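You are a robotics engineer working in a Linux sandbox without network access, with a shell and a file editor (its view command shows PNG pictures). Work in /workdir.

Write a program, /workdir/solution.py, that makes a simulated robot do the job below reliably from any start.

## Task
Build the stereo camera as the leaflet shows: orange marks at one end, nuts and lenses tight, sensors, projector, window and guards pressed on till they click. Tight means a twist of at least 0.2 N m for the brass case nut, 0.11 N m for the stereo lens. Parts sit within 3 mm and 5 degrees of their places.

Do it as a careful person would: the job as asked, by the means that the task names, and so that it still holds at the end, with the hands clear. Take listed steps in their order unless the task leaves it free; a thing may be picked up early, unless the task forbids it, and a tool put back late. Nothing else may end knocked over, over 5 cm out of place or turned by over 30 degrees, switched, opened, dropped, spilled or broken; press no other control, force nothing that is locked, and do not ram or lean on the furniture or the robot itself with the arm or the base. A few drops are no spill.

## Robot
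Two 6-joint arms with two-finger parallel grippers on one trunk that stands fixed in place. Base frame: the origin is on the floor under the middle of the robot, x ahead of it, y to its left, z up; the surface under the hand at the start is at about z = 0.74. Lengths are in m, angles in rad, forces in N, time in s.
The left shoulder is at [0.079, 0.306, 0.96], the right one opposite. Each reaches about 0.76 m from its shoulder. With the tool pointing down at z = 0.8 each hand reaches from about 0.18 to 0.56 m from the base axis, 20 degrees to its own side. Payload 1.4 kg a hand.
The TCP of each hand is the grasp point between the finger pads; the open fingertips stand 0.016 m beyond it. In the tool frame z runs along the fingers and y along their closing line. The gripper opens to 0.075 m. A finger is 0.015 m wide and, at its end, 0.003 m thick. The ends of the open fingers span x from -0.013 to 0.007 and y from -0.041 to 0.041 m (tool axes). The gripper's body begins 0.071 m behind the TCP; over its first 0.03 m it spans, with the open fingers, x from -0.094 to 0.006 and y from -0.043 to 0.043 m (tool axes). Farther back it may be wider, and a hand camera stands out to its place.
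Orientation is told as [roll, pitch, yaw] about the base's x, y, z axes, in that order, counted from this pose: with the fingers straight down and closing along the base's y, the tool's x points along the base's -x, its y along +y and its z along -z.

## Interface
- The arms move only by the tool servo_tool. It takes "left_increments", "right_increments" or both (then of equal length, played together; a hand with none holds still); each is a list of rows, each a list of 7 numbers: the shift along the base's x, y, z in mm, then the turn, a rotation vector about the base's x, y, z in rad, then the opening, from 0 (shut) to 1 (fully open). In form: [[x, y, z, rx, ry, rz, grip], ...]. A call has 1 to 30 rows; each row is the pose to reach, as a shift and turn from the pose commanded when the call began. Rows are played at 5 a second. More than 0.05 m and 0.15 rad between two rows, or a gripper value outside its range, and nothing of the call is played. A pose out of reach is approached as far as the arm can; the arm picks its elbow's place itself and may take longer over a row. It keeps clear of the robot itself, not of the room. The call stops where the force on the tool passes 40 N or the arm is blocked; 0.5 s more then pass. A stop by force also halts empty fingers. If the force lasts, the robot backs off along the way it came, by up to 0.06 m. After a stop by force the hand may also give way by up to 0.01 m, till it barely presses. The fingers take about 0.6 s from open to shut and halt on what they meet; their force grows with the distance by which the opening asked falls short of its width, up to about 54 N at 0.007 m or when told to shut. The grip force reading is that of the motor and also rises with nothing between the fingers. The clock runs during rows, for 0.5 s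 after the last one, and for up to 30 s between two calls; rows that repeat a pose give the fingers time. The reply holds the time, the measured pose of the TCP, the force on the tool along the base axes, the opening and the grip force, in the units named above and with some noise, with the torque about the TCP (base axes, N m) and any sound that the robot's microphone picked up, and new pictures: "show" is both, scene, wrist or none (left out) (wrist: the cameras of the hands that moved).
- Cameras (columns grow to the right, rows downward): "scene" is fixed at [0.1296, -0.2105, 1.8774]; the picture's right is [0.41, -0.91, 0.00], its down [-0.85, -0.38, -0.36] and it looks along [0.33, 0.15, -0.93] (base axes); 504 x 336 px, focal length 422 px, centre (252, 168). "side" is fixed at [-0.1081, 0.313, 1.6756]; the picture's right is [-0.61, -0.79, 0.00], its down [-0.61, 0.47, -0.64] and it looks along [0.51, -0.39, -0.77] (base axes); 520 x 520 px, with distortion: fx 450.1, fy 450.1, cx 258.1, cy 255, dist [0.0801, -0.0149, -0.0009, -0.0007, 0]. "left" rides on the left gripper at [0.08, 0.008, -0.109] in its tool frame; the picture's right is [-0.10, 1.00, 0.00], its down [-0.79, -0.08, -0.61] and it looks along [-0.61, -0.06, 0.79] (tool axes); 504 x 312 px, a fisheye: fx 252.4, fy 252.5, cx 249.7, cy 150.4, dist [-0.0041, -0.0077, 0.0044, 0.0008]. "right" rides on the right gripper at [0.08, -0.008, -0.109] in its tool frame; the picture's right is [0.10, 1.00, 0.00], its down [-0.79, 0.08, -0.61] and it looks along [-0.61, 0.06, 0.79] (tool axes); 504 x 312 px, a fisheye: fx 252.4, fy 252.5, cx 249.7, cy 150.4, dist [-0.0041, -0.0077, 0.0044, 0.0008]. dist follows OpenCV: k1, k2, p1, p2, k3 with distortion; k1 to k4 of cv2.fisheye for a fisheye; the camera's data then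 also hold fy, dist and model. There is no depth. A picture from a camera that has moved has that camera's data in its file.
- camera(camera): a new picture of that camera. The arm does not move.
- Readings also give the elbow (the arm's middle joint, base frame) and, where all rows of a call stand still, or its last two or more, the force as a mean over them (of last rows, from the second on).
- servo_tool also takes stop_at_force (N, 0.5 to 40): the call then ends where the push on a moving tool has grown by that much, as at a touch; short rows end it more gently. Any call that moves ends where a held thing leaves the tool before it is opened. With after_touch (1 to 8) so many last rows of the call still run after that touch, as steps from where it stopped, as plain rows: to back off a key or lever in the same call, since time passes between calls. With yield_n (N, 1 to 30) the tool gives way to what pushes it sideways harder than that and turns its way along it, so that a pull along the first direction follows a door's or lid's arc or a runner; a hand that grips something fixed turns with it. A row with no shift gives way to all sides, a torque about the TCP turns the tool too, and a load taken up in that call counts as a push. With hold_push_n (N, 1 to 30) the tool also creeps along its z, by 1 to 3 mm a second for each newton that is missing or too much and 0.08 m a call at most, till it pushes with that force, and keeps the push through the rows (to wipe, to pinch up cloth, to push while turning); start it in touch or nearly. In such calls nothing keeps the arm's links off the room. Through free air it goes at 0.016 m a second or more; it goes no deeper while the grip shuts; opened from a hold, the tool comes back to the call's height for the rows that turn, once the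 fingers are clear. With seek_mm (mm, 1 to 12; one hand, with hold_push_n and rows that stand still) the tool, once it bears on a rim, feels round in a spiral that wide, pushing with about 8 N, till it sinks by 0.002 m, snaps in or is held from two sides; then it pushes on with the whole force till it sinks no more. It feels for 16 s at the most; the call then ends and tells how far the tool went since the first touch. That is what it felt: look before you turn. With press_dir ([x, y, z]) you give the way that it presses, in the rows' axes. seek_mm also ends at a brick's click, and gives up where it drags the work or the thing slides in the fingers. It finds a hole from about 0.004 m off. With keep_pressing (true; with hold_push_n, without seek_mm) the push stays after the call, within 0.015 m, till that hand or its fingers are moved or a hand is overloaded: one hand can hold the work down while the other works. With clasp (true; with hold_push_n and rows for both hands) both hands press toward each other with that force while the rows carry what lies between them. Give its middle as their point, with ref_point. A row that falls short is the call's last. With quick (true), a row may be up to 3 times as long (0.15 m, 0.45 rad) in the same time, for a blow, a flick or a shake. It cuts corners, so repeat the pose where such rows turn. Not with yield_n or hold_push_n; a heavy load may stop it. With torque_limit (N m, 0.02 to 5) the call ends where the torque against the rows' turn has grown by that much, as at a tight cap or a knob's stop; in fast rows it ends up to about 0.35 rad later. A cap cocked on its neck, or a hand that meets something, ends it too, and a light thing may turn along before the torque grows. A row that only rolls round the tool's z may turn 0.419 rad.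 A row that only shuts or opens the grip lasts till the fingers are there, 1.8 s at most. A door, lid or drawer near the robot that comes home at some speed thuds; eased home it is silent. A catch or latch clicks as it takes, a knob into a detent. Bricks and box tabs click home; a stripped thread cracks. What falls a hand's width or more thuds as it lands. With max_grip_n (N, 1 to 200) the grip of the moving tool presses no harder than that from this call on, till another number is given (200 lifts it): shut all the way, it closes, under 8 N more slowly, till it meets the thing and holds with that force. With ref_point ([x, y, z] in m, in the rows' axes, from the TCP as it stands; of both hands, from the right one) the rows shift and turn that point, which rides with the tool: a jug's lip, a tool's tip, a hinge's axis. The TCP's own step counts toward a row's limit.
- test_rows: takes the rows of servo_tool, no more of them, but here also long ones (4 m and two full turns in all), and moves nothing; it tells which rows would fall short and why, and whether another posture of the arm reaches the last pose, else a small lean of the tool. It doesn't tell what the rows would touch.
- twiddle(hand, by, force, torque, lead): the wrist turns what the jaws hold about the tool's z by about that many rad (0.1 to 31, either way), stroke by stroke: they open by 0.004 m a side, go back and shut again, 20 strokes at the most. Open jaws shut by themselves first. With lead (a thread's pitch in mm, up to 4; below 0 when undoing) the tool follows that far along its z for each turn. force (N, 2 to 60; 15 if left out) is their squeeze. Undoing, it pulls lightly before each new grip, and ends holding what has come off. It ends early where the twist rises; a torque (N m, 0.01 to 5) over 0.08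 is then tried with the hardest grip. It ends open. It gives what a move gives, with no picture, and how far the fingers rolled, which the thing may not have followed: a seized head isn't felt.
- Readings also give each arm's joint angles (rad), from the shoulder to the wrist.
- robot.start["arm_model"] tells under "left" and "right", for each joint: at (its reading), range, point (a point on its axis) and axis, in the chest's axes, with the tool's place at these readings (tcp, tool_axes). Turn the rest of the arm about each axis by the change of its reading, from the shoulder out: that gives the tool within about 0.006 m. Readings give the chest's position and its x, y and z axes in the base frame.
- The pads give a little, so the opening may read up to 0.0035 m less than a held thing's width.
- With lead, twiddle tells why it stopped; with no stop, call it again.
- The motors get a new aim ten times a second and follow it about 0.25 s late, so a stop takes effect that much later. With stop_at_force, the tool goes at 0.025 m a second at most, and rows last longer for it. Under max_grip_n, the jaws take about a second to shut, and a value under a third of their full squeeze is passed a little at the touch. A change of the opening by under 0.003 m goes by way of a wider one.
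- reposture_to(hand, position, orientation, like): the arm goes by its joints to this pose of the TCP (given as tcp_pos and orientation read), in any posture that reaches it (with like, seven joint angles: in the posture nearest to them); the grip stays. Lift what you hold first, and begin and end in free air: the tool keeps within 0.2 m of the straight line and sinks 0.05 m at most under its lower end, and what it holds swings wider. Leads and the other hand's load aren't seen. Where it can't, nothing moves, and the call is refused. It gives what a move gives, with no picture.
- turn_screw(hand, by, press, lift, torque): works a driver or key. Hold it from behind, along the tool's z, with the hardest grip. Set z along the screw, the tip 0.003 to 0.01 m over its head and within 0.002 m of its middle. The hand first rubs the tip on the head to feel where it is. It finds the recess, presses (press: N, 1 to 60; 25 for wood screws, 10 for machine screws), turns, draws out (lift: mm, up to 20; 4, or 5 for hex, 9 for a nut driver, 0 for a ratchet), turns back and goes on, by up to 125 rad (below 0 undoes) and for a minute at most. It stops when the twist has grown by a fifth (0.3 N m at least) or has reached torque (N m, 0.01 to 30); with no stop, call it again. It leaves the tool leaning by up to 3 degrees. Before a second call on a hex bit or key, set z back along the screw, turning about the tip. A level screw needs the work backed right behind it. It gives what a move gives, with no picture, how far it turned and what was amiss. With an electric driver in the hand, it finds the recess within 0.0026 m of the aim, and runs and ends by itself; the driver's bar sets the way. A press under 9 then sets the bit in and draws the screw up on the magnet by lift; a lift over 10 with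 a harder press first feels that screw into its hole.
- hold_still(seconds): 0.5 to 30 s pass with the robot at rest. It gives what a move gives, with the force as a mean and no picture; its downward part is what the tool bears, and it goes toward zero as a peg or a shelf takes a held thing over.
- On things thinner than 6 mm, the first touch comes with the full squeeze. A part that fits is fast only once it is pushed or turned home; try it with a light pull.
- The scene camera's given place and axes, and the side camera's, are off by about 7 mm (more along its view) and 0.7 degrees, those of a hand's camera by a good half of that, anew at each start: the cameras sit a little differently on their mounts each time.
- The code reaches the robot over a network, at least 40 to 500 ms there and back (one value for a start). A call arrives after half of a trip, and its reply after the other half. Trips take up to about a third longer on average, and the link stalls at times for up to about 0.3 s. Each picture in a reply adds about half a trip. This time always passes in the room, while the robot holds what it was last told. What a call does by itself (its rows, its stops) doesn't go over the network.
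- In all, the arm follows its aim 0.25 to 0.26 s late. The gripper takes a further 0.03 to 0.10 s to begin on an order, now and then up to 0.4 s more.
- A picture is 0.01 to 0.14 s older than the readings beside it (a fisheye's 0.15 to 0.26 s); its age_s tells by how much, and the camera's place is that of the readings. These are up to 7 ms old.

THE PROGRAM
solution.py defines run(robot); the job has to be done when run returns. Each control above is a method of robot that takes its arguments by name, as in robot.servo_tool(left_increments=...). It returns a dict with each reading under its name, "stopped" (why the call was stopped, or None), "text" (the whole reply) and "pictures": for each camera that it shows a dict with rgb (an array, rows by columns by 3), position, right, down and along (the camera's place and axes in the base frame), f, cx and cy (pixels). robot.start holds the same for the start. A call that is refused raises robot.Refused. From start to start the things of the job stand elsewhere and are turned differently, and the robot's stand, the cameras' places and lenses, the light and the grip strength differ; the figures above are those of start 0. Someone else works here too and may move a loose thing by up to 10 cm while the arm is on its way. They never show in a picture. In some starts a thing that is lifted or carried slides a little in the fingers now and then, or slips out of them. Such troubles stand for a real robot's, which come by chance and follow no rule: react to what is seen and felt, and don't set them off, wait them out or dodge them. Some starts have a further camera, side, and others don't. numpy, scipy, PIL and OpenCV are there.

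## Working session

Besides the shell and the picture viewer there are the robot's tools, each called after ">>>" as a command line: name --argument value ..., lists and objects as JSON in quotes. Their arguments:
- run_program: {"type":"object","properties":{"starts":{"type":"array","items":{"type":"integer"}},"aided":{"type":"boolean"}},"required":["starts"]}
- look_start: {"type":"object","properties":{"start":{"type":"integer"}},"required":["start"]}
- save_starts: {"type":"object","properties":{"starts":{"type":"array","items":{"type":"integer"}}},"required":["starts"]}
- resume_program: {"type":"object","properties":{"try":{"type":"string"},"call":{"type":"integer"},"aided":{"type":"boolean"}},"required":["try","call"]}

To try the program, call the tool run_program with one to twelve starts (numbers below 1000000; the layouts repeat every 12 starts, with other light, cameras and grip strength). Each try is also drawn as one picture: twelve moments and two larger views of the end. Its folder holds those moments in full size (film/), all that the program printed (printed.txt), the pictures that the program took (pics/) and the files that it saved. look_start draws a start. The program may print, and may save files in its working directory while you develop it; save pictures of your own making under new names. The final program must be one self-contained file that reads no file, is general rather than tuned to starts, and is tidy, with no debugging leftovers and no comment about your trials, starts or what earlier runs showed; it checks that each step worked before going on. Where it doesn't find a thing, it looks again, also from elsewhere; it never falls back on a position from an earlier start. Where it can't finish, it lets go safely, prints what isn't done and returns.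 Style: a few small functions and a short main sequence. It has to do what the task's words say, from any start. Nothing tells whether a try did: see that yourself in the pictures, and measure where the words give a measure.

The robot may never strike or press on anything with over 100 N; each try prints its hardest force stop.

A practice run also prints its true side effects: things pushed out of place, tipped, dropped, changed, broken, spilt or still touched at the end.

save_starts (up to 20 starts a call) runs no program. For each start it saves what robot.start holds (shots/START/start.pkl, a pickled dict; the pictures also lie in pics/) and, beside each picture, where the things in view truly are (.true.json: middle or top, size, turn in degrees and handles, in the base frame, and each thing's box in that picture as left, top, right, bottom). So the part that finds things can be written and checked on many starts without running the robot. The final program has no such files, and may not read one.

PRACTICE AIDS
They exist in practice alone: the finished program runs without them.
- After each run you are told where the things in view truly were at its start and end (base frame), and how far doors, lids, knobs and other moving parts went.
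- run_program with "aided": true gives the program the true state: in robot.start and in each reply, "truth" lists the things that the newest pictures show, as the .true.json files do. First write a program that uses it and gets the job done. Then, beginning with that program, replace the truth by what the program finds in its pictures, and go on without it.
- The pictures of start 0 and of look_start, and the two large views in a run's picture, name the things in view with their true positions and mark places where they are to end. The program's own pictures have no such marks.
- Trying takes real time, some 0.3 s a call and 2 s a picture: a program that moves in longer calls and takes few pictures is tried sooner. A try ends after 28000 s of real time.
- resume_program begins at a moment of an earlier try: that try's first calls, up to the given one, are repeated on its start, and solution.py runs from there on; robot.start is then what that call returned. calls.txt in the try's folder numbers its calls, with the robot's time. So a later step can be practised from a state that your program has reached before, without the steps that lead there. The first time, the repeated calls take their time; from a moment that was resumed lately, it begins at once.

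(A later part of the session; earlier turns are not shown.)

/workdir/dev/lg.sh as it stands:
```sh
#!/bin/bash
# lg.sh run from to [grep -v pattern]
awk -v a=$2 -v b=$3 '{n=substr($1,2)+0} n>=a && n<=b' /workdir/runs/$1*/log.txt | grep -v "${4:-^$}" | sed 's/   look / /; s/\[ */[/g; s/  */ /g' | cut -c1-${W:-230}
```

```bash
cd /workdir; cat dev/src/[a-y]_*.py > solution.py; cat dev/dbg.py dev/drop.py; cat dev/t55.py dev/t56.py; cat dev/core.py; ls runs | tail -30; df -h /workdir | tail -1
```

```text
# ======== development only
import pickle, time, sys, traceback
np.set_printoptions(precision=1, suppress=True, linewidth=200)
LOG = open('log.txt', 'w', buffering=1)
def say(*a): print(f"#{len(REC.log) - 1} {REC.clock:.0f}s", *a, file=LOG)
def tell(*a, **k): say(*a); BRIEF.append(' '.join(map(str, a)))
BRIEF = []
class Rec:
    def __init__(s, robot):
        s.r = robot; s.log = [('start', {}, {**robot.start, 'pictures': {c: {a: b for a, b in p.items() if a != 'rgb'} for c, p in (robot.start.get('pictures') or {}).items()}}, {})]
        s.start = robot.start; s.Refused = robot.Refused; s.cell = None; s.truth = robot.start.get('truth'); s.clock = 0; s.truth_at = 0; s.plate_true = None
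    def __getattr__(s, n):
        f = getattr(s.r, n)
        def g(**k):
            t0 = time.time(); o = f(**k); s.log.append((n, k, {**o, 'pictures': {c: {a: b for a, b in p.items() if a != 'rgb'} for c, p in (o.get('pictures') or {}).items()}}, dict(wall=(t0, time.time()), cpu=time.process_time())))
            s.clock = o.get('clock', s.clock)
            if o.get('pictures') and 'truth' in o:
                s.truth = o['truth']; s.truth_at = len(s.log) - 1
                for t in s.truth:
                    if t['name'].endswith('plate'): s.plate_true = truthT(t); s.plate_true[2, 3] = TABLE_Z
            keys = ('clock', 'left', 'right', 'chest', 'stops so far')
            extra = [l for l in o.get('text', '').split('\n') if l.strip() and (not l.startswith(keys) or 'reach' in l)]
            if o.get('stopped') or extra: say('   !!', o.get('stopped'), ' | '.join(extra)[:300])
            if o.get('stopped') and not ('torque_limit' in k and 'torque' in o['stopped']) or o.get('heard') and 'snap' not in o['heard']: BRIEF.append(f"#{len(s.log)-1}!{str(o.get('stopped'))[:30]}/{o.get('heard')}")
            return o
        return g
    def note(s, **k): s.log[-1][3].update(k)
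    def save(s): pickle.dump(s.log, open('log.pkl', 'wb'))
def truthT(t): return upright([*t['centre'][:2], t['foot_top_z'][0]], math.radians(t['yaw']))
def truth_of(thing):
    c = [t for t in REC.truth or [] if t['name'].split()[-1] == thing.kind]
    if not c: return None
    t = min(c, key=lambda t: np.linalg.norm(np.array(t['centre']) - thing.position))
    return t if np.linalg.norm(np.array(t['centre']) - thing.position) < .08 else None
def tr(thing):
    t = truth_of(thing); p = REC.plate_true
    if t is None or p is None: return 'T?' if REC.truth else ''
    l = apply(inverse(p), np.array([*t['centre'][:2], t['foot_top_z'][0]])) * 1000
    return f"T[{l[0]:.0f} {l[1]:.0f} {l[2]:.0f} y{math.degrees(wrapped(math.radians(t['yaw']) - yaw_of(p))):.0f} t{t['tilt']}]"
def bel(thing):
    p = REC.cell.the('plate'); l = inverse(p.pose) @ thing.pose if p else thing.pose
    return f"{thing.kind} B[{l[0,3]*1000:.1f} {l[1,3]*1000:.1f} {l[2,3]*1000:.1f} y{math.degrees(yaw_of(l)):.1f} t{math.degrees(lean_of(l)):.1f}]{tr(thing)}"
def state(arm):
    o = arm.reply; h = arm.hand; d = difference(arm.reading, arm.command)[:3] * 1000; s = stance_of(h, arm.pose)
    return f"{h[0]}({s[0]:.3f} {s[1]:.3f} {s[2]:.3f} y{math.degrees(s[3]):.0f} t{math.degrees(s[4]):.0f}) lag{d.round(1)} F{np.array(o[h+'_wrist_force'])} Mz{o[h+'_wrist_torque'][2]:.2f} w{o[h+'_gripper_width']*1000:.1f}"
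def wrap(owner, name):
    def deco(f):
        old = owner[name] if isinstance(owner, dict) else getattr(owner, name)
        def g(*a, **k): return f(old, *a, **k)
        owner.__setitem__(name, g) if isinstance(owner, dict) else setattr(owner, name, g)
    return deco
G = globals(); MATCHES = []
@wrap(Match, '__init__')
def _(old, m, *a): old(m, *a); MATCHES[:] = [m]
@wrap(G, 'recognise')
def _(old, picture, thing, things):
    r = old(picture, thing, things); m = MATCHES[0]
    if r is not None:
        REC.log[-1][3].setdefault('matches', []).append(dict(kind=thing.kind, hand=picture.camera.parent.hand, T=m.T, expected=m.expected, score=m.score, count=m.count, ok=r, pixels=getattr(m, 'pixels', np.zeros((0, 2))).astype(np.float32), agrees=getattr(m, 'agrees', np.zeros(0, bool)), held=thing.parent is picture.camera.parent, mount=picture.camera.local))
    return r
@wrap(Cell, '__init__')
def _(old, cell, robot): REC.cell = cell; old(cell, robot)
@wrap(Cell, 'look')
def _(old, cell, arm, *a):
    found = old(cell, arm, *a); ms = REC.log[-1][3].get('matches', [])
    REC.note(hand=arm.hand, pose=arm.pose.copy(), camera=arm.camera.pose.copy(), things=[(t.kind, t.pose.copy(), getattr(t.parent, 'kind', getattr(t.parent, 'hand', None))) for t in cell.things], where=sys._getframe(2).f_code.co_name)
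    say('  look', sys._getframe(2).f_code.co_name, state(arm), bel(arm.held or FOCUS[0]) if arm.held or FOCUS[0] in cell.things else '', ' '.join(f"{m['kind'][:3]}{'*' * m['held']}{'' if m['ok'] else '!'}{m['score']*100:.0f}/{m['count']}" for m in ms))
    return found
FOCUS = [None]
@wrap(Cell, 'admit')
def _(old, cell, s, match): t = old(cell, s, match); say('admit', bel(t), t.position[:2].round(3).tolist(), f'q{s.quality:.2f} s{match.score:.2f}'); return t
@wrap(Cell, 'forget')
def _(old, cell, thing):
    if thing in cell.things: say('forget', bel(thing), sys._getframe(2).f_code.co_name)
    old(cell, thing)
@wrap(Cell, 'get_bearings')
def _(old, cell):
    old(cell); n = collections.Counter(t.kind for t in cell.things)
    tell(f'found@{REC.clock:.0f}s', {k: n[k] for k in COUNTS if n[k] != COUNTS[k]} or 'all')
@wrap(Arm, 'calibrate_camera')
def _(old, arm): old(arm); say('calibrate', arm.hand, arm.calibrated, round(MATCHES[0].score, 2))
@wrap(G, 'pick_up')
def _(old, cell, c):
    FOCUS[0] = c.thing; say('PICK', bel(c.thing), c.arm.hand, f'merit {c.merit:.2f} grip x{c.grip.x*1000:.0f}'); old(cell, c); say('picked', state(c.arm), bel(c.thing)); BRIEF.append(c.thing.kind[:3] + ':' + c.arm.hand[0])
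@wrap(G, 'set_down')
def _(old, cell, arm, place): say('SET DOWN', place[:2, 3].round(3).tolist(), round(math.degrees(yaw_of(place)))); BRIEF.append('>' + '/' * round(lean_of(place) / 1.57)); old(cell, arm, place)
@wrap(G, 'try_entry')
def _(old, cell, arm, seat, *a): r = old(cell, arm, seat, *a); say('entry', r, a[-2] * 1000, a[-1]); BRIEF[-1] += '+' if r else '-'; return r
@wrap(G, 'push_home')
def _(old, cell, arm, seat): old(cell, arm, seat); r = not seat.step.clicks and seat.height(arm.held) < seat.thread + (3.5 if seat.long else 2.2) * MM; say('home', r, 'click' * arm.clicked); BRIEF[-1] += 'c' if arm.clicked else 'h' if r else 'x'
@wrap(G, 'is_seated')
def _(old, cell, arm, thing, *a): r = old(cell, arm, thing, *a); say('SEATED', r, bel(thing)); BRIEF[-1] += '' if r else '?'; return r
@wrap(G, 'screw_down')
def _(old, cell, thing, *a): r = old(cell, thing, *a); say('SCREWED', round(r, 2), bel(thing)); BRIEF[-1] += f' T{r:.1f}'; return r
@wrap(Trouble, '__init__')
def _(old, e, *a): old(e, *a); tell(f'<#{len(REC.log)-1} {a[0]}>')
@wrap(G, 'run')
def _(old, robot):
    global REC
    REC = Rec(robot); t0 = time.time()
    try: old(REC)
    except BaseException: traceback.print_exc(file=LOG); raise
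    finally: REC.save(); print(' '.join(BRIEF)[:1500], f'| {REC.clock:.0f}s, wall {time.time()-t0:.0f}, cpu {time.process_time():.0f}')

# ======== fault injection: the test opens the fingers during a carry, to exercise the recovery
DROPS = {}
@wrap(G, 'hover_over')
def _(old, cell, arm, seat):
    if not DROPS:
        rng = np.random.default_rng(int(abs(np.sum(REC.start['left_tcp_pos']) * 1e4 + REC.start['pictures']['left']['rgb'].sum())))
        DROPS.update({k: rng.random() for k in rng.permutation(['sensor', 'projector', 'spacer', 'nut', 'lens', 'window', 'guard', 'shell', 'board'])[:4]}, none=0)
    if seat.step.kind in DROPS:
        r = DROPS.pop(seat.step.kind); thing = arm.held
        poses = list(paced(arm, cell.route(arm, seat.tool(thing, seat.hover)), 0.12))
        k = min(len(poses) - 2, 5 + int(r * 1000) % 4); tip = r < 0.6 and not seat.long
        if tip:
            s = stance_of(arm.hand, poses[2]); s[2] += 0.01; s2 = s.copy(); s2[4] += 0.75
            arm.follow(paced(arm, [stance_of(arm.hand, arm.pose), s, s2], 0.12), rest=1); rest = [pose_of(s2)] * 3
        else:
            arm.follow(poses[:k]); rest = poses[k:k + 3]
        tell(f'[DROP {thing.kind} {"tipped" * tip}]')
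        arm.opening = min(0.075, arm.width + 0.02); arm.follow(rest, rest=1)
        arm.opening = 0; arm.follow([shifted(arm.pose, UP * 0.02)], rest=3)
    old(cell, arm, seat)
# crops of fallen parts
import sys; sys.path.insert(0,'/workdir/dev')
from core import *
class Cam: pass
D=[]
for run in sorted(glob.glob('/workdir/runs/027*')):
    L=load(run.split('/')[-1]+'/../'+run.split('/')[-1]) if 0 else load(run.split('/')[-1])
    for i,(n,k,o,notes) in enumerate(L):
        if 'camera' not in notes or not o.get('pictures'): continue
        h=notes['hand']
        if h not in o['pictures']: continue
        for t in o.get('truth',[]):
            kind=t['name'].split()[-1]
            if kind in MODELS and t['tilt']>15 and t['centre'][2]<0.79:
                D.append((run.split('/')[-1],i,kind,t,notes['camera'],o['pictures'][h],notes['where'],o.get(h+'_gripper_width',0.075),[x for x in notes['things'] if x[0]=='plate'][0][1]))
pickle.dump([(*d[:5],dict(d[5]),*d[6:]) for d in D],open('/tmp/fallen.pkl','wb'))
print(len(D)); print(D[0][3])
c=collections.Counter((d[0][-3:],d[2],d[3]['tilt'],tuple(np.round(d[3]['centre'],2).tolist())) for d in D)
for k,v in c.items():
    if v>3: print(k,v)
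import sys; sys.path.insert(0,'/workdir/dev')
from core import *
D=pickle.load(open('/tmp/fallen.pkl','rb'))
G=collections.defaultdict(list)
for d in D:
    run,i,kind,t,C,p,where,w,PT=d
    pic=Picture.__new__(Picture); pic.lens=p['dist']; pic.fisheye=True; pic.focal=np.array([p['f'],p['fy']]); pic.centre=np.array([p['cx'],p['cy']])
    q=apply(inverse(C),t['centre']); u=pic.project(q); r=np.linalg.norm(q)
    if 25<u[0]<480 and 25<u[1]<230 and r<0.45: G[run[-3:],kind,round(t['tilt']/30),tuple(np.round(t['centre'],2))].append((r,u,p['file'],i))
rows=[]
kinds=sys.argv[1].split(',')
for k,v in G.items():
    if k[1] not in kinds: continue
    v.sort(key=lambda x:x[0]); u=[]
    for x in v:
        if all(np.linalg.norm(x[1]-y[1])>12 or abs(x[0]-y[0])>.02 for y in u): u.append(x)
    ims=[]
    for r,c,f,i in [u[j] for j in np.unique(np.linspace(0,len(u)-1,6).astype(int))]:
        h=int(252*0.035/r)+4; im=cv2.getRectSubPix(cv2.imread(f),(2*h,2*h),tuple(map(float,c))); im=cv2.resize(im,(160,160),interpolation=cv2.INTER_CUBIC)
        cv2.putText(im,f'{k[0]}#{i} t{k[2]*30} {r:.2f}',(2,12),0,.42,(255,0,255),1); ims.append(im)
    rows+=ims
while len(rows)%12: rows.append(np.zeros((160,160,3),np.uint8))
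cv2.imwrite('/workdir/view/a.png',np.vstack([np.hstack(rows[i:i+12]) for i in range(0,len(rows),12)]))
import glob
for _f in sorted(glob.glob('/workdir/dev/src/[a-y]_*.py')): exec(compile(open(_f).read(),_f,'exec'))
import pickle,sys
sys.path.insert(0,'/workdir/dev')
from mont import mont
np.set_printoptions(precision=2,suppress=True,linewidth=200)
def draw(pic,ms,s=2):
    im=cv2.resize(pic.rgb[...,::-1].copy(),None,fx=s,fy=s,interpolation=cv2.INTER_CUBIC)
    for m in ms:
        if not hasattr(m,'pixels'): continue
        for u,g in zip(m.pixels,m.agrees): cv2.circle(im,tuple(((u+.5)*s*16-8).round().astype(int)),12,(0,255,0) if g else (0,0,255),-1,cv2.LINE_AA,4)
    c,_=cv2.findContours(cv2.resize(pic.hidden,None,fx=s,fy=s),cv2.RETR_LIST,cv2.CHAIN_APPROX_NONE);cv2.drawContours(im,c,-1,(255,128,0),1)
    return im
def Tof(o,h): return pose(Rotation.from_euler('xyz',o[h+'_orientation']).as_matrix()@TOOL_DOWN,o[h+'_tcp_pos'])
def camT(p):
    U,_,V=np.linalg.svd(np.array([p['right'],p['down'],p['along']],float).T);return pose(U@V,p['position'])
def truthT(t): return upright([*t['centre'][:2],t['foot_top_z'][0]],math.radians(t['yaw']))
class LazyPic(dict):
    def __missing__(s,k):
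        if k=='rgb': return cv2.imread(s['file'])[...,::-1].copy()
        raise KeyError(k)
def load(run):
    run=glob.glob(f'/workdir/runs/{run}*')[0]; L=pickle.load(open(run+'/log.pkl','rb'))
    for cam in ('left','right','scene','side'):
        fs=sorted(glob.glob(f'{run}/pics/*_{cam}.png'),key=lambda f:int(f.split('/')[-1].split('_')[0]))
        es=[e[2]['pictures'] for e in L if cam in (e[2].get('pictures') or {})]
        if len(fs)!=len(es): print('count differs',cam,len(fs),len(es))
        for p,f in zip(es[::-1],fs[::-1]): p[cam]=LazyPic(p[cam],file=f)
    return L
def commands(L):
    """per call: hand, rows as poses, reading"""
    C={h:read_pose(L[0][2],h) for h in SIDE};out={}
    for i,(n,k,o,notes) in enumerate(L):
        if n!='servo_tool': continue
        h='left' if 'left_increments' in k else 'right'
        Ts=[stepped(C[h],np.array(r[:6])*[MM,MM,MM,1,1,1]) for r in k[h+'_increments']]
        out[i]=(h,[C[h]]+Ts,read_pose(o,h))
        C[h]=read_pose(o,h) if o['stopped'] or 'out of reach' in o['text'] else Ts[-1]
    return out
021_start78
021_start79
021_start80
021_start81
021_start82
021_start83
022_start79
023_start79
024_start79
025_start84
025_start85
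025_start86
025_start87
025_start88
025_start89
025_start90
025_start91
025_start92
025_start93
025_start94
025_start95
026_start91
027_start100
027_start102
027_start103
027_start106
027_start115
027_start96
027_start97
027_start98
/dev/vda        252G  5.0G   77G   7% /
```

```bash
cd /workdir; ls -la /tmp/fallen.pkl; python dev/t55.py | tail -40; python dev/t56.py sensor,projector,spacer,nut,window,lens,guard
```

```text
-rw-r--r-- 1 agent agent 1360436 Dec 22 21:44 /tmp/fallen.pkl
1449
{'name': 'stereo lens', 'centre': [0.322, -0.045, 0.755], 'size': [0.03, 0.03, 0.039], 'yaw': -143.0, 'tilt': 90, 'foot_top_z': [0.737, 0.773]}
('100', 'lens', 90, (0.32, -0.04, 0.76)) 41
('100', 'lens', 90, (0.35, -0.25, 0.76)) 4
('100', 'guard', 180, (0.39, -0.09, 0.76)) 161
('102', 'sensor', 90, (0.4, 0.15, 0.75)) 4
('102', 'sensor', 90, (0.35, 0.09, 0.75)) 4
('102', 'sensor', 180, (0.35, 0.2, 0.75)) 12
('102', 'sensor', 90, (0.34, 0.2, 0.75)) 4
('102', 'sensor', 90, (0.34, 0.15, 0.75)) 4
('102', 'sensor', 40, (0.35, -0.14, 0.76)) 141
('103', 'projector', 90, (0.44, 0.35, 0.76)) 8
('103', 'projector', 90, (0.39, 0.25, 0.76)) 4
('103', 'projector', 90, (0.4, 0.2, 0.75)) 4
('103', 'spacer', 90, (0.43, 0.15, 0.75)) 117
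('106', 'spacer', 90, (0.33, -0.09, 0.75)) 141
('115', 'projector', 178, (0.57, 0.03, 0.77)) 31
('115', 'projector', 178, (0.57, 0.04, 0.77)) 16
('115', 'projector', 179, (0.57, 0.03, 0.77)) 15
('115', 'projector', 179, (0.57, 0.04, 0.77)) 17
('115', 'projector', 90, (0.45, 0.1, 0.75)) 4
('115', 'window', 90, (0.43, -0.05, 0.75)) 4
('115', 'guard', 171, (0.57, -0.14, 0.77)) 161
('t96', 'spacer', 90, (0.44, 0.06, 0.75)) 109
('t96', 'spacer', 90, (0.4, 0.11, 0.75)) 73
('t98', 'spacer', 90, (0.3, -0.04, 0.75)) 180
('t98', 'spacer', 90, (0.55, -0.15, 0.75)) 45
('t98', 'spacer', 90, (0.59, -0.08, 0.75)) 97
```

View /workdir/view/a.png

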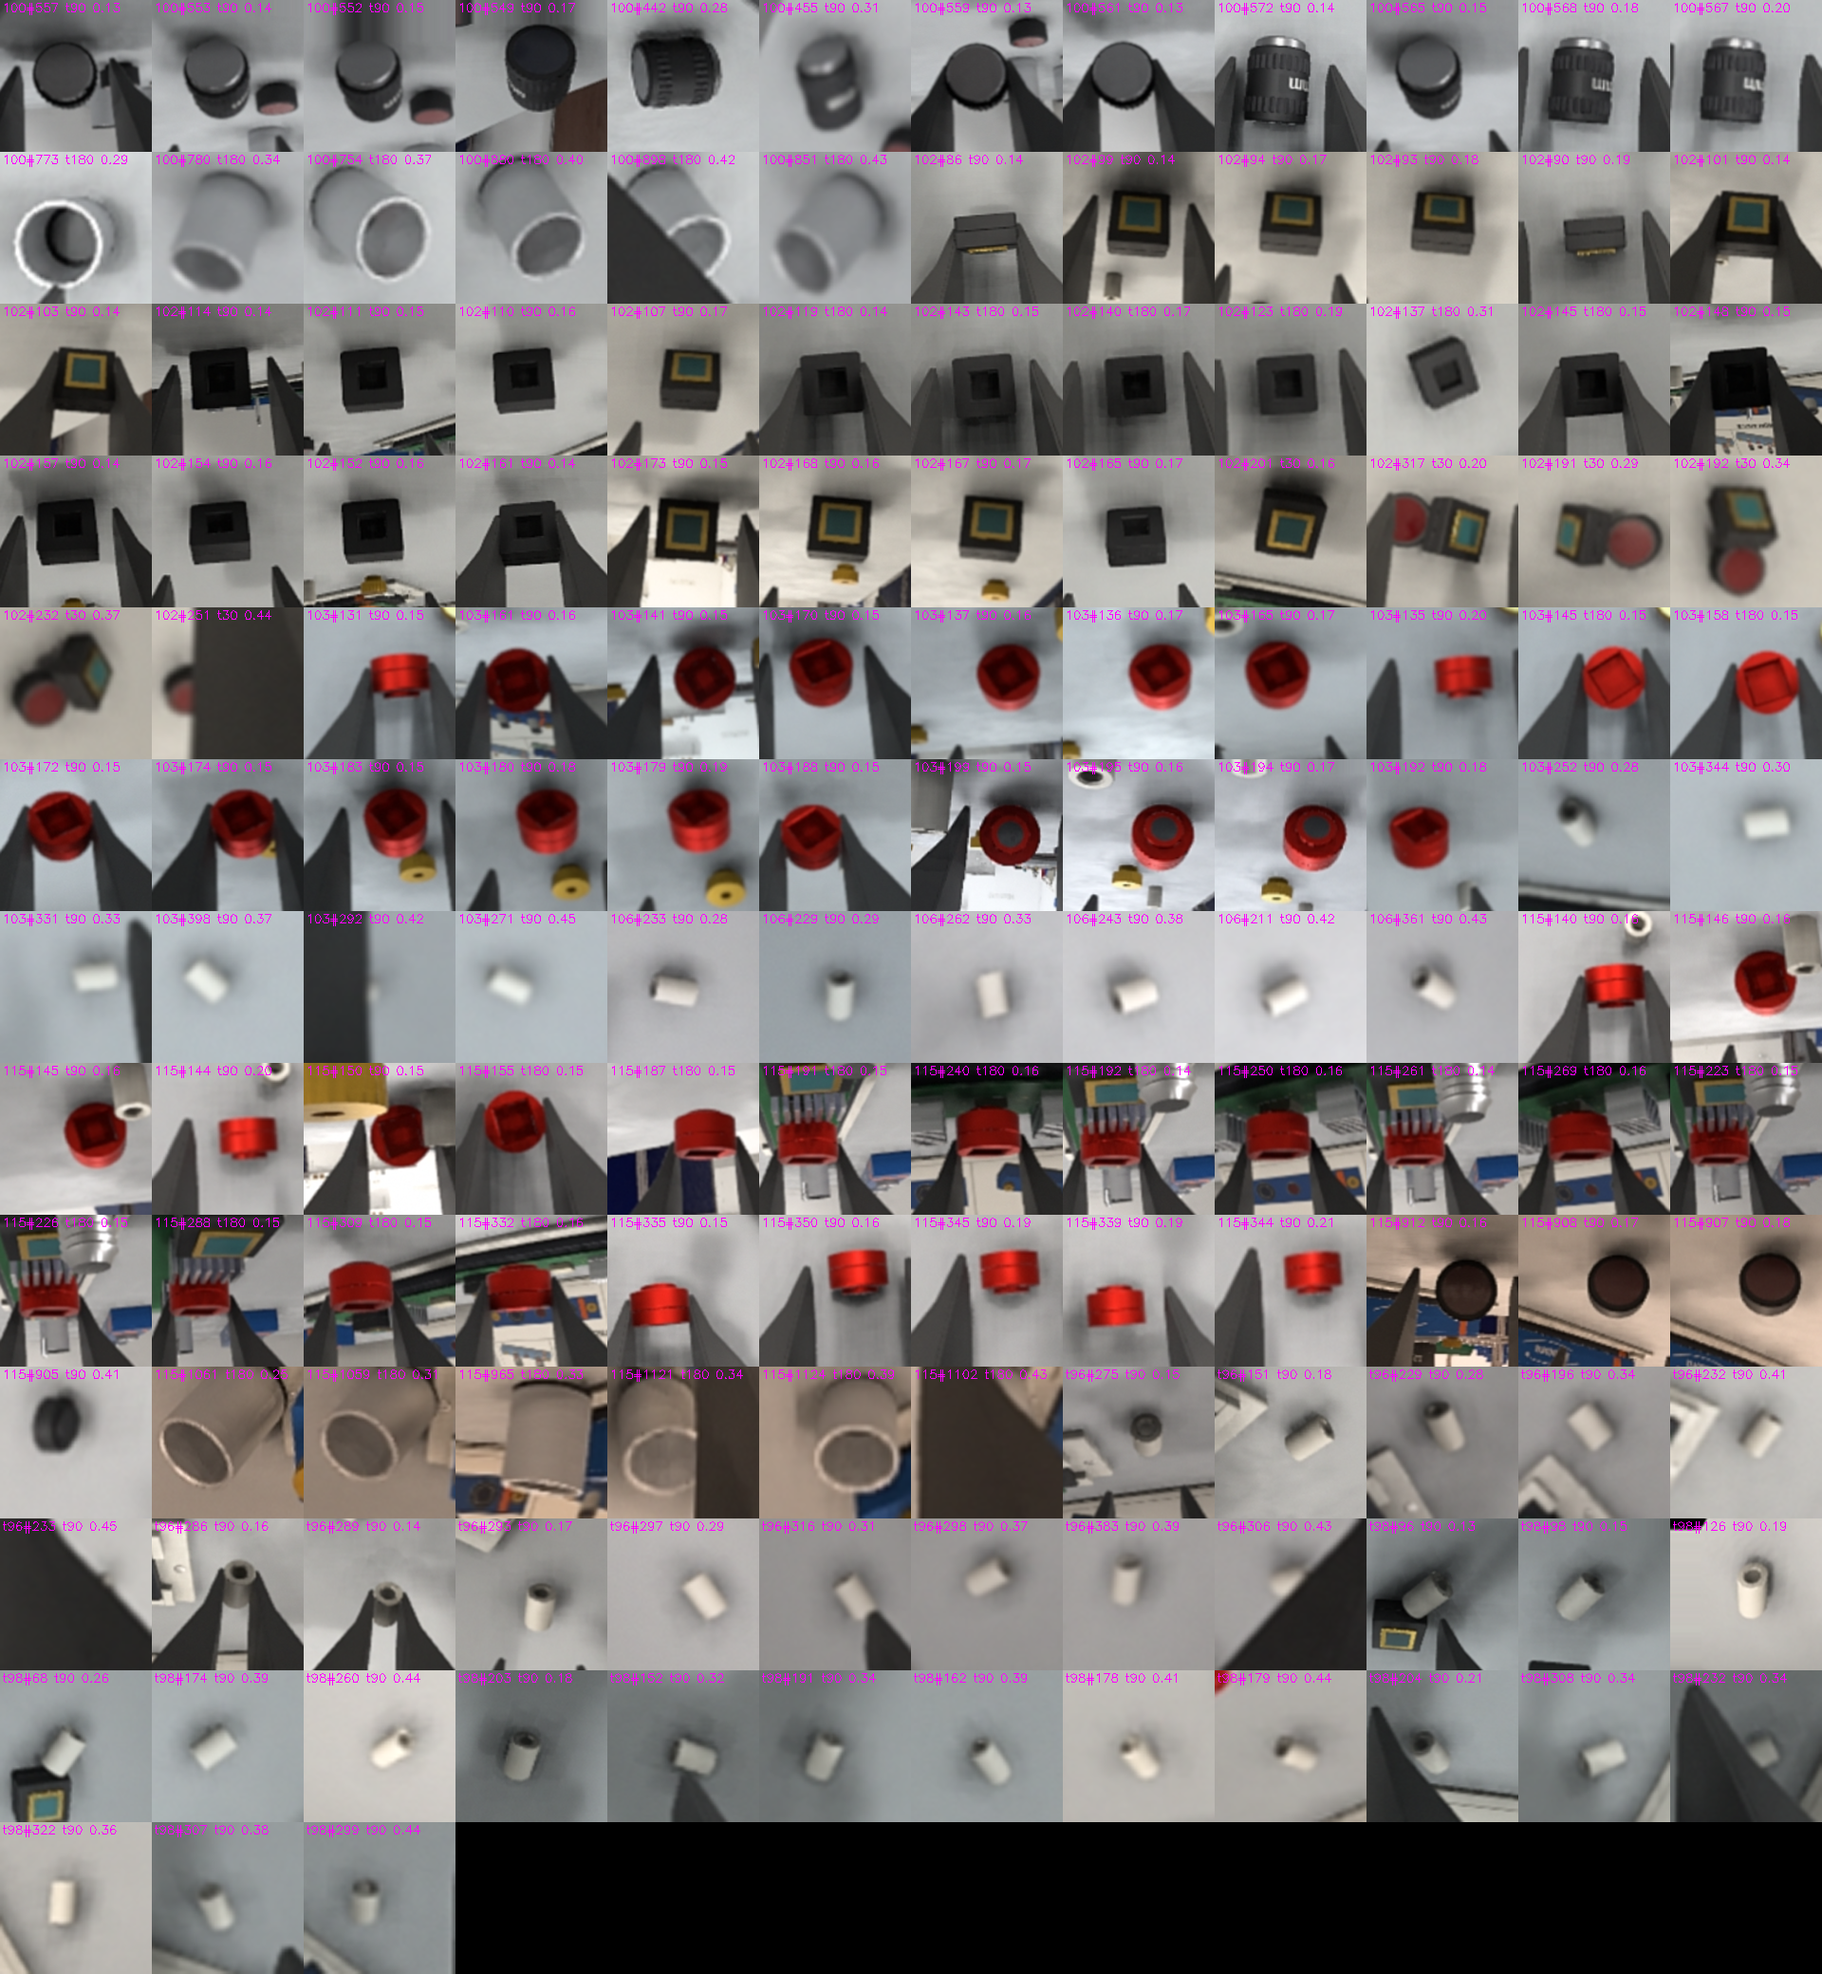

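```bash
cd /workdir; W=220 dev/lg.sh 027_start115 333 346; python dev/calls.py 027_start115 337 342 | cut -c1-250; cat dev/calls.py; cat dev/mock.py
```

```text
#334 946s scan_long l(0.433 0.093 0.815 y-120 t-40) lag[0.4 -2.3 5.6] F[-0.3 0.3 -1.1] Mz0.05 w27.5 projector B[-63.7 -127.9 68.2 y-93.0 t90.1]T[-72 -123 47 y-119 t90] pla92/443 boa75/129 gua72/29 pro*70/33 sen88/94 sen9
#335 950s set_down l(0.432 0.092 0.778 y-120 t-40) lag[-0.5 -0.7 0.1] F[-1.2 2.4 0.9] Mz0.03 w27.5 projector B[-62.0 -128.6 30.6 y-18.1 t90.2]T[-70 -124 9 y-119 t91] pla94/280 boa90/94 pro*67/32 sen94/94 sen95/113 spa85/
#339 958s set_down l(0.428 0.091 0.804 y-120 t-39) lag[0.3 -1.8 5.6] F[-0.2 -0.7 -1.4] Mz0.01 w44.6 projector B[-60.1 -131.3 14.6 y-151.1 t90.0]T[-69 -126 -6 y-120 t90] pla92/374 boa71/120 pro92/57 sen95/95 sen92/110 spa
#339 958s PICK projector B[-60.1 -131.3 14.6 y-151.1 t90.0]T[-69 -126 -6 y-120 t90] left merit 0.78 grip x0
#340 964s !! stopped in row 17 (left hand): the force on the tool passed its limit at 40 N (the readings are from after the stop); the commanded pose is now the measured one stopped in row 17 (left hand): the force on th
#344 980s scan_long l(0.433 0.110 0.827 y60 t-42) lag[7.3 -4. -5.1] F[-2. 0. 0.3] Mz0.02 w44.6 projector B[-60.1 -131.3 14.6 y-151.2 t90.0]T[-69 -126 -6 y-120 t90] pla93/273 she97/158 boa58/53 gua83/123 pro100/60 sen96/8
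#345 985s straddle l(0.432 0.111 0.801 y60 t-42) lag[7.2 -4.4 -5. ] F[-0.8 -0.4 1. ] Mz-0.01 w44.6 projector B[-60.0 -131.4 14.6 y-151.1 t90.0]T[-69 -126 -6 y-120 t90] pla93/270 boa64/58 pro96/75 sen95/78 sen95/96
337 l 2 [ 0.33  0.43  3.62 -0.    0.    0.    0.  ] {} [439.7  86.2 760.2] F [0.3, 0.1, 1.5] M [0.0, 0.07, 0.04] w 27.5 g 60.2  
338 l 3 [-0.   -0.    0.    0.   -0.   -0.    0.59] {} [438.8  86.2 758.6] F [-0.9, 0.5, 1.3] M [0.08, 0.02, -0.03] w 44.6 g 0.1  
339 l 6 [ 1.6   0.99 54.35  0.01 -0.    0.    0.59] {} [438.8  88.4 802.9] F [-0.2, -0.7, -1.4] M [-0.03, -0.01, 0.01] w 44.6 g 0.1  
340 l 30 [ 30.51   9.96 -54.2   -0.42   0.04   2.46   0.59] {} [469.3  77.8 755.9] F [0.8, 0.2, -2.8] M [0.04, 0.04, 0.03] w 44.6 g 0.0  stopped in row 17 (left hand): the force on the tool passed 
341 l 4 [-1.29  0.95 22.05  0.    0.   -0.    0.59] {} [471.8  76.  770.5] F [1.5, -1.6, -4.4] M [-0.15, -0.19, 0.03] w 44.6 g 0.0  
import sys,pickle,glob,numpy as np
np.set_printoptions(precision=2,suppress=True,linewidth=200)
L=pickle.load(open(glob.glob(f'/workdir/runs/{sys.argv[1]}*')[0]+'/log.pkl','rb'))
for i in range(int(sys.argv[2]),min(len(L),int(sys.argv[3]))):
    n,k,o,notes=L[i]
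    h='left' if 'left_increments' in k else 'right'
    if n!='servo_tool': print(i,n,k);continue
    r=np.array(k[h+'_increments'])
    print(i,h[0],len(r),r[-1].round(2),{a:b for a,b in k.items() if 'incr' not in a and a!='show'},np.array(o[h+'_tcp_pos'])*1000,'F',o[h+'_wrist_force'],'M',o[h+'_wrist_torque'],'w',round(o[h+'_gripper_width']*1000,1),'g',o[h+'_grasp_force'],o.get('heard') or '',(o['stopped'] or '')[:60], *(['J',o[h+'_joint angles']] if len(sys.argv)>4 else []))
exec(open('/workdir/dev/core.py').read())
import time,os
STIFFNESS=STIFFNESS*1e4
def layout(s):
    f=f'/workdir/dev/layout{s}.pkl'
    if not os.path.exists(f):
        T={}
        for e in load(f'016_start{36+s}'):
            for t in e[2].get('truth',[]):
                if t['name'].split()[-1] in MODELS: T[t['name'],round(t['centre'][0],2),round(t['centre'][1],2)]=t
        pickle.dump(list(T.values()),open(f,'wb'))
    return pickle.load(open(f,'rb'))
class Mock:
    class Refused(Exception): pass
    def __init__(s,n):
        s.start=pickle.load(open(f'/workdir/shots/{n}/start.pkl','rb'));s.T={h:read_pose(s.start,h) for h in SIDE};s.clock=0;s.calls=0;s.w=0;s.mz=0;s.worst=(9,);s.pics=0
    def servo_tool(s,show='none',quick=False,**k):
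        h='left' if 'left_increments' in k else 'right';rows=np.array(k[h+'_increments']);assert 1<=len(rows)<=30
        d=np.diff(np.vstack([np.zeros(7),rows]),axis=0);m=3 if quick else 1
        assert np.linalg.norm(d[:,:3],axis=1).max()<=50*m and np.linalg.norm(d[:,3:6],axis=1).max()<=.15*m+.01,d
        stop=None
        if 'torque_limit' in k:
            s.strokes+=1
            if s.strokes>2: rows=rows[:3];stop='torque'
        Ts=np.array([stepped(s.T[h],r[:6]*[MM,MM,MM,1,1,1]) for r in rows]);T=s.T[h]=Ts[-1];s.clock+=len(rows)/5+1;s.calls+=1;s.pics+=show!='none'
        arm=s.cell.arms[h=='right'];w=rows[-1,6]*.075
        if w==0: w=s.w
        c=clearance(hand_points(w),Ts,s.cell.others(arm.held,s.target)).min()
        if c<s.worst[0]: s.worst=(round(c*1000,1)/1000,s.target and s.target.kind,[sys._getframe(k).f_code.co_name for k in (3,5,6)],min((clearance(hand_points(w),Ts,[t]).min(),t.kind) for t in s.cell.others(arm.held,s.target))[1],clearance(hand_points(w),Ts,[]).min().round(3),np.argmin(clearance(hand_points(w),Ts,s.cell.others(arm.held,s.target))),len(Ts),stance_of(h,Ts[0]),stance_of(h,Ts[-1]),w)
        return {'stopped':stop,'text':'',h+'_tcp_pos':T[:3,3],h+'_orientation':Rotation.from_matrix(T[:3,:3]@TOOL_DOWN).as_euler('xyz'),h+'_gripper_width':w,h+'_joint angles':np.insert(backward(h,T),2,0),h+'_wrist_torque':[0,0,s.mz]}
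Cell.look=Cell.scan=Cell.scan_long=lambda self,arm,reach=0:{t:1 for t in self.things}
Arm.calibrate_camera=lambda self:None
_init=Cell.__init__
def init(self,robot):
    _init(self,robot);robot.cell=self;robot.target=None
    for t in robot.layout:
        T=truthT(t);T[2,3]=TABLE_Z;T=T@MODELS[t['name'].split()[-1]].resting(robot.fall(t));T[:2,3]+=robot.jitter(t);th=Thing(self.belief,t['name'].split()[-1],None,T,spread(0,0));self.things.append(th)
Cell.__init__=init
_pick=pick_up
def pick_up(cell,c):
    R.w=c.grip.width-MM;R.target=c.thing;print(f' {c.thing.kind[:3]}:{c.arm.hand[0]}{c.merit:.1f}',end='',flush=True);_pick(cell,c)
_sd=set_down
def set_down(cell,arm,place): print(f'>({place[0,3]:.2f},{place[1,3]:.2f},{np.degrees(yaw_of(place)):.0f}{"/"*round(lean_of(place)/1.57)})',end='');_sd(cell,arm,place)
_te=try_entry
def try_entry(cell,arm,seat,*a):
    if seat.step.kind=='projector': print('{',*[np.degrees(stance_of(arm.hand,seat.tool(arm.held,0,t))[3:]).round() for t in (a[1][0],a[1][-1])],end='}')
    _te(cell,arm,seat,*a);arm.nudge(np.r_[-UP*.002,0,0,0]);return True
_ph=push_home
def push_home(cell,arm,seat): arm.clicked=True;return _ph(cell,arm,seat)
_ti=tighten
def tighten(cell,thing,seat):
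    w=widest_stroke(cell.arms,thing.kind,seat.pose[:3,3],cell.others(thing));print(f'[{w[0].hand[0]}{np.degrees(w[2]-w[3]):.0f}]',end='');thing.local=inverse(thing.parent.pose)@seat.pose;R.strokes=0;_ti(cell,thing,seat)
_so=Holds.stopover
def stopover(s,places,*a): v,p=_so(s,places,*a);print(f' <{len(places)} src{s.first.max():.1f} v{v:.2f}>',end='');return v,p
Holds.stopover=stopover
Trouble.__init__=lambda s,m:(print(' TROUBLE',m,end=''),Exception.__init__(s,m))[1]
for n in map(int,sys.argv[1:]):
    R=Mock(n%12);R.layout=layout(n%12);rng=np.random.default_rng(n);t0=time.time()
    R.jitter=lambda t:0;R.fall=lambda t:rng.integers(2 if 'spacer' in t['name'] else 3)*(n>=100 and t['name'].split()[-1] not in LONG_KINDS)
    print(n,len(R.layout),end='');run(R);print('\n    clock',round(R.clock),'calls',R.calls,'pics',R.pics,'cpu',round(time.time()-t0),'worst',R.worst)
```

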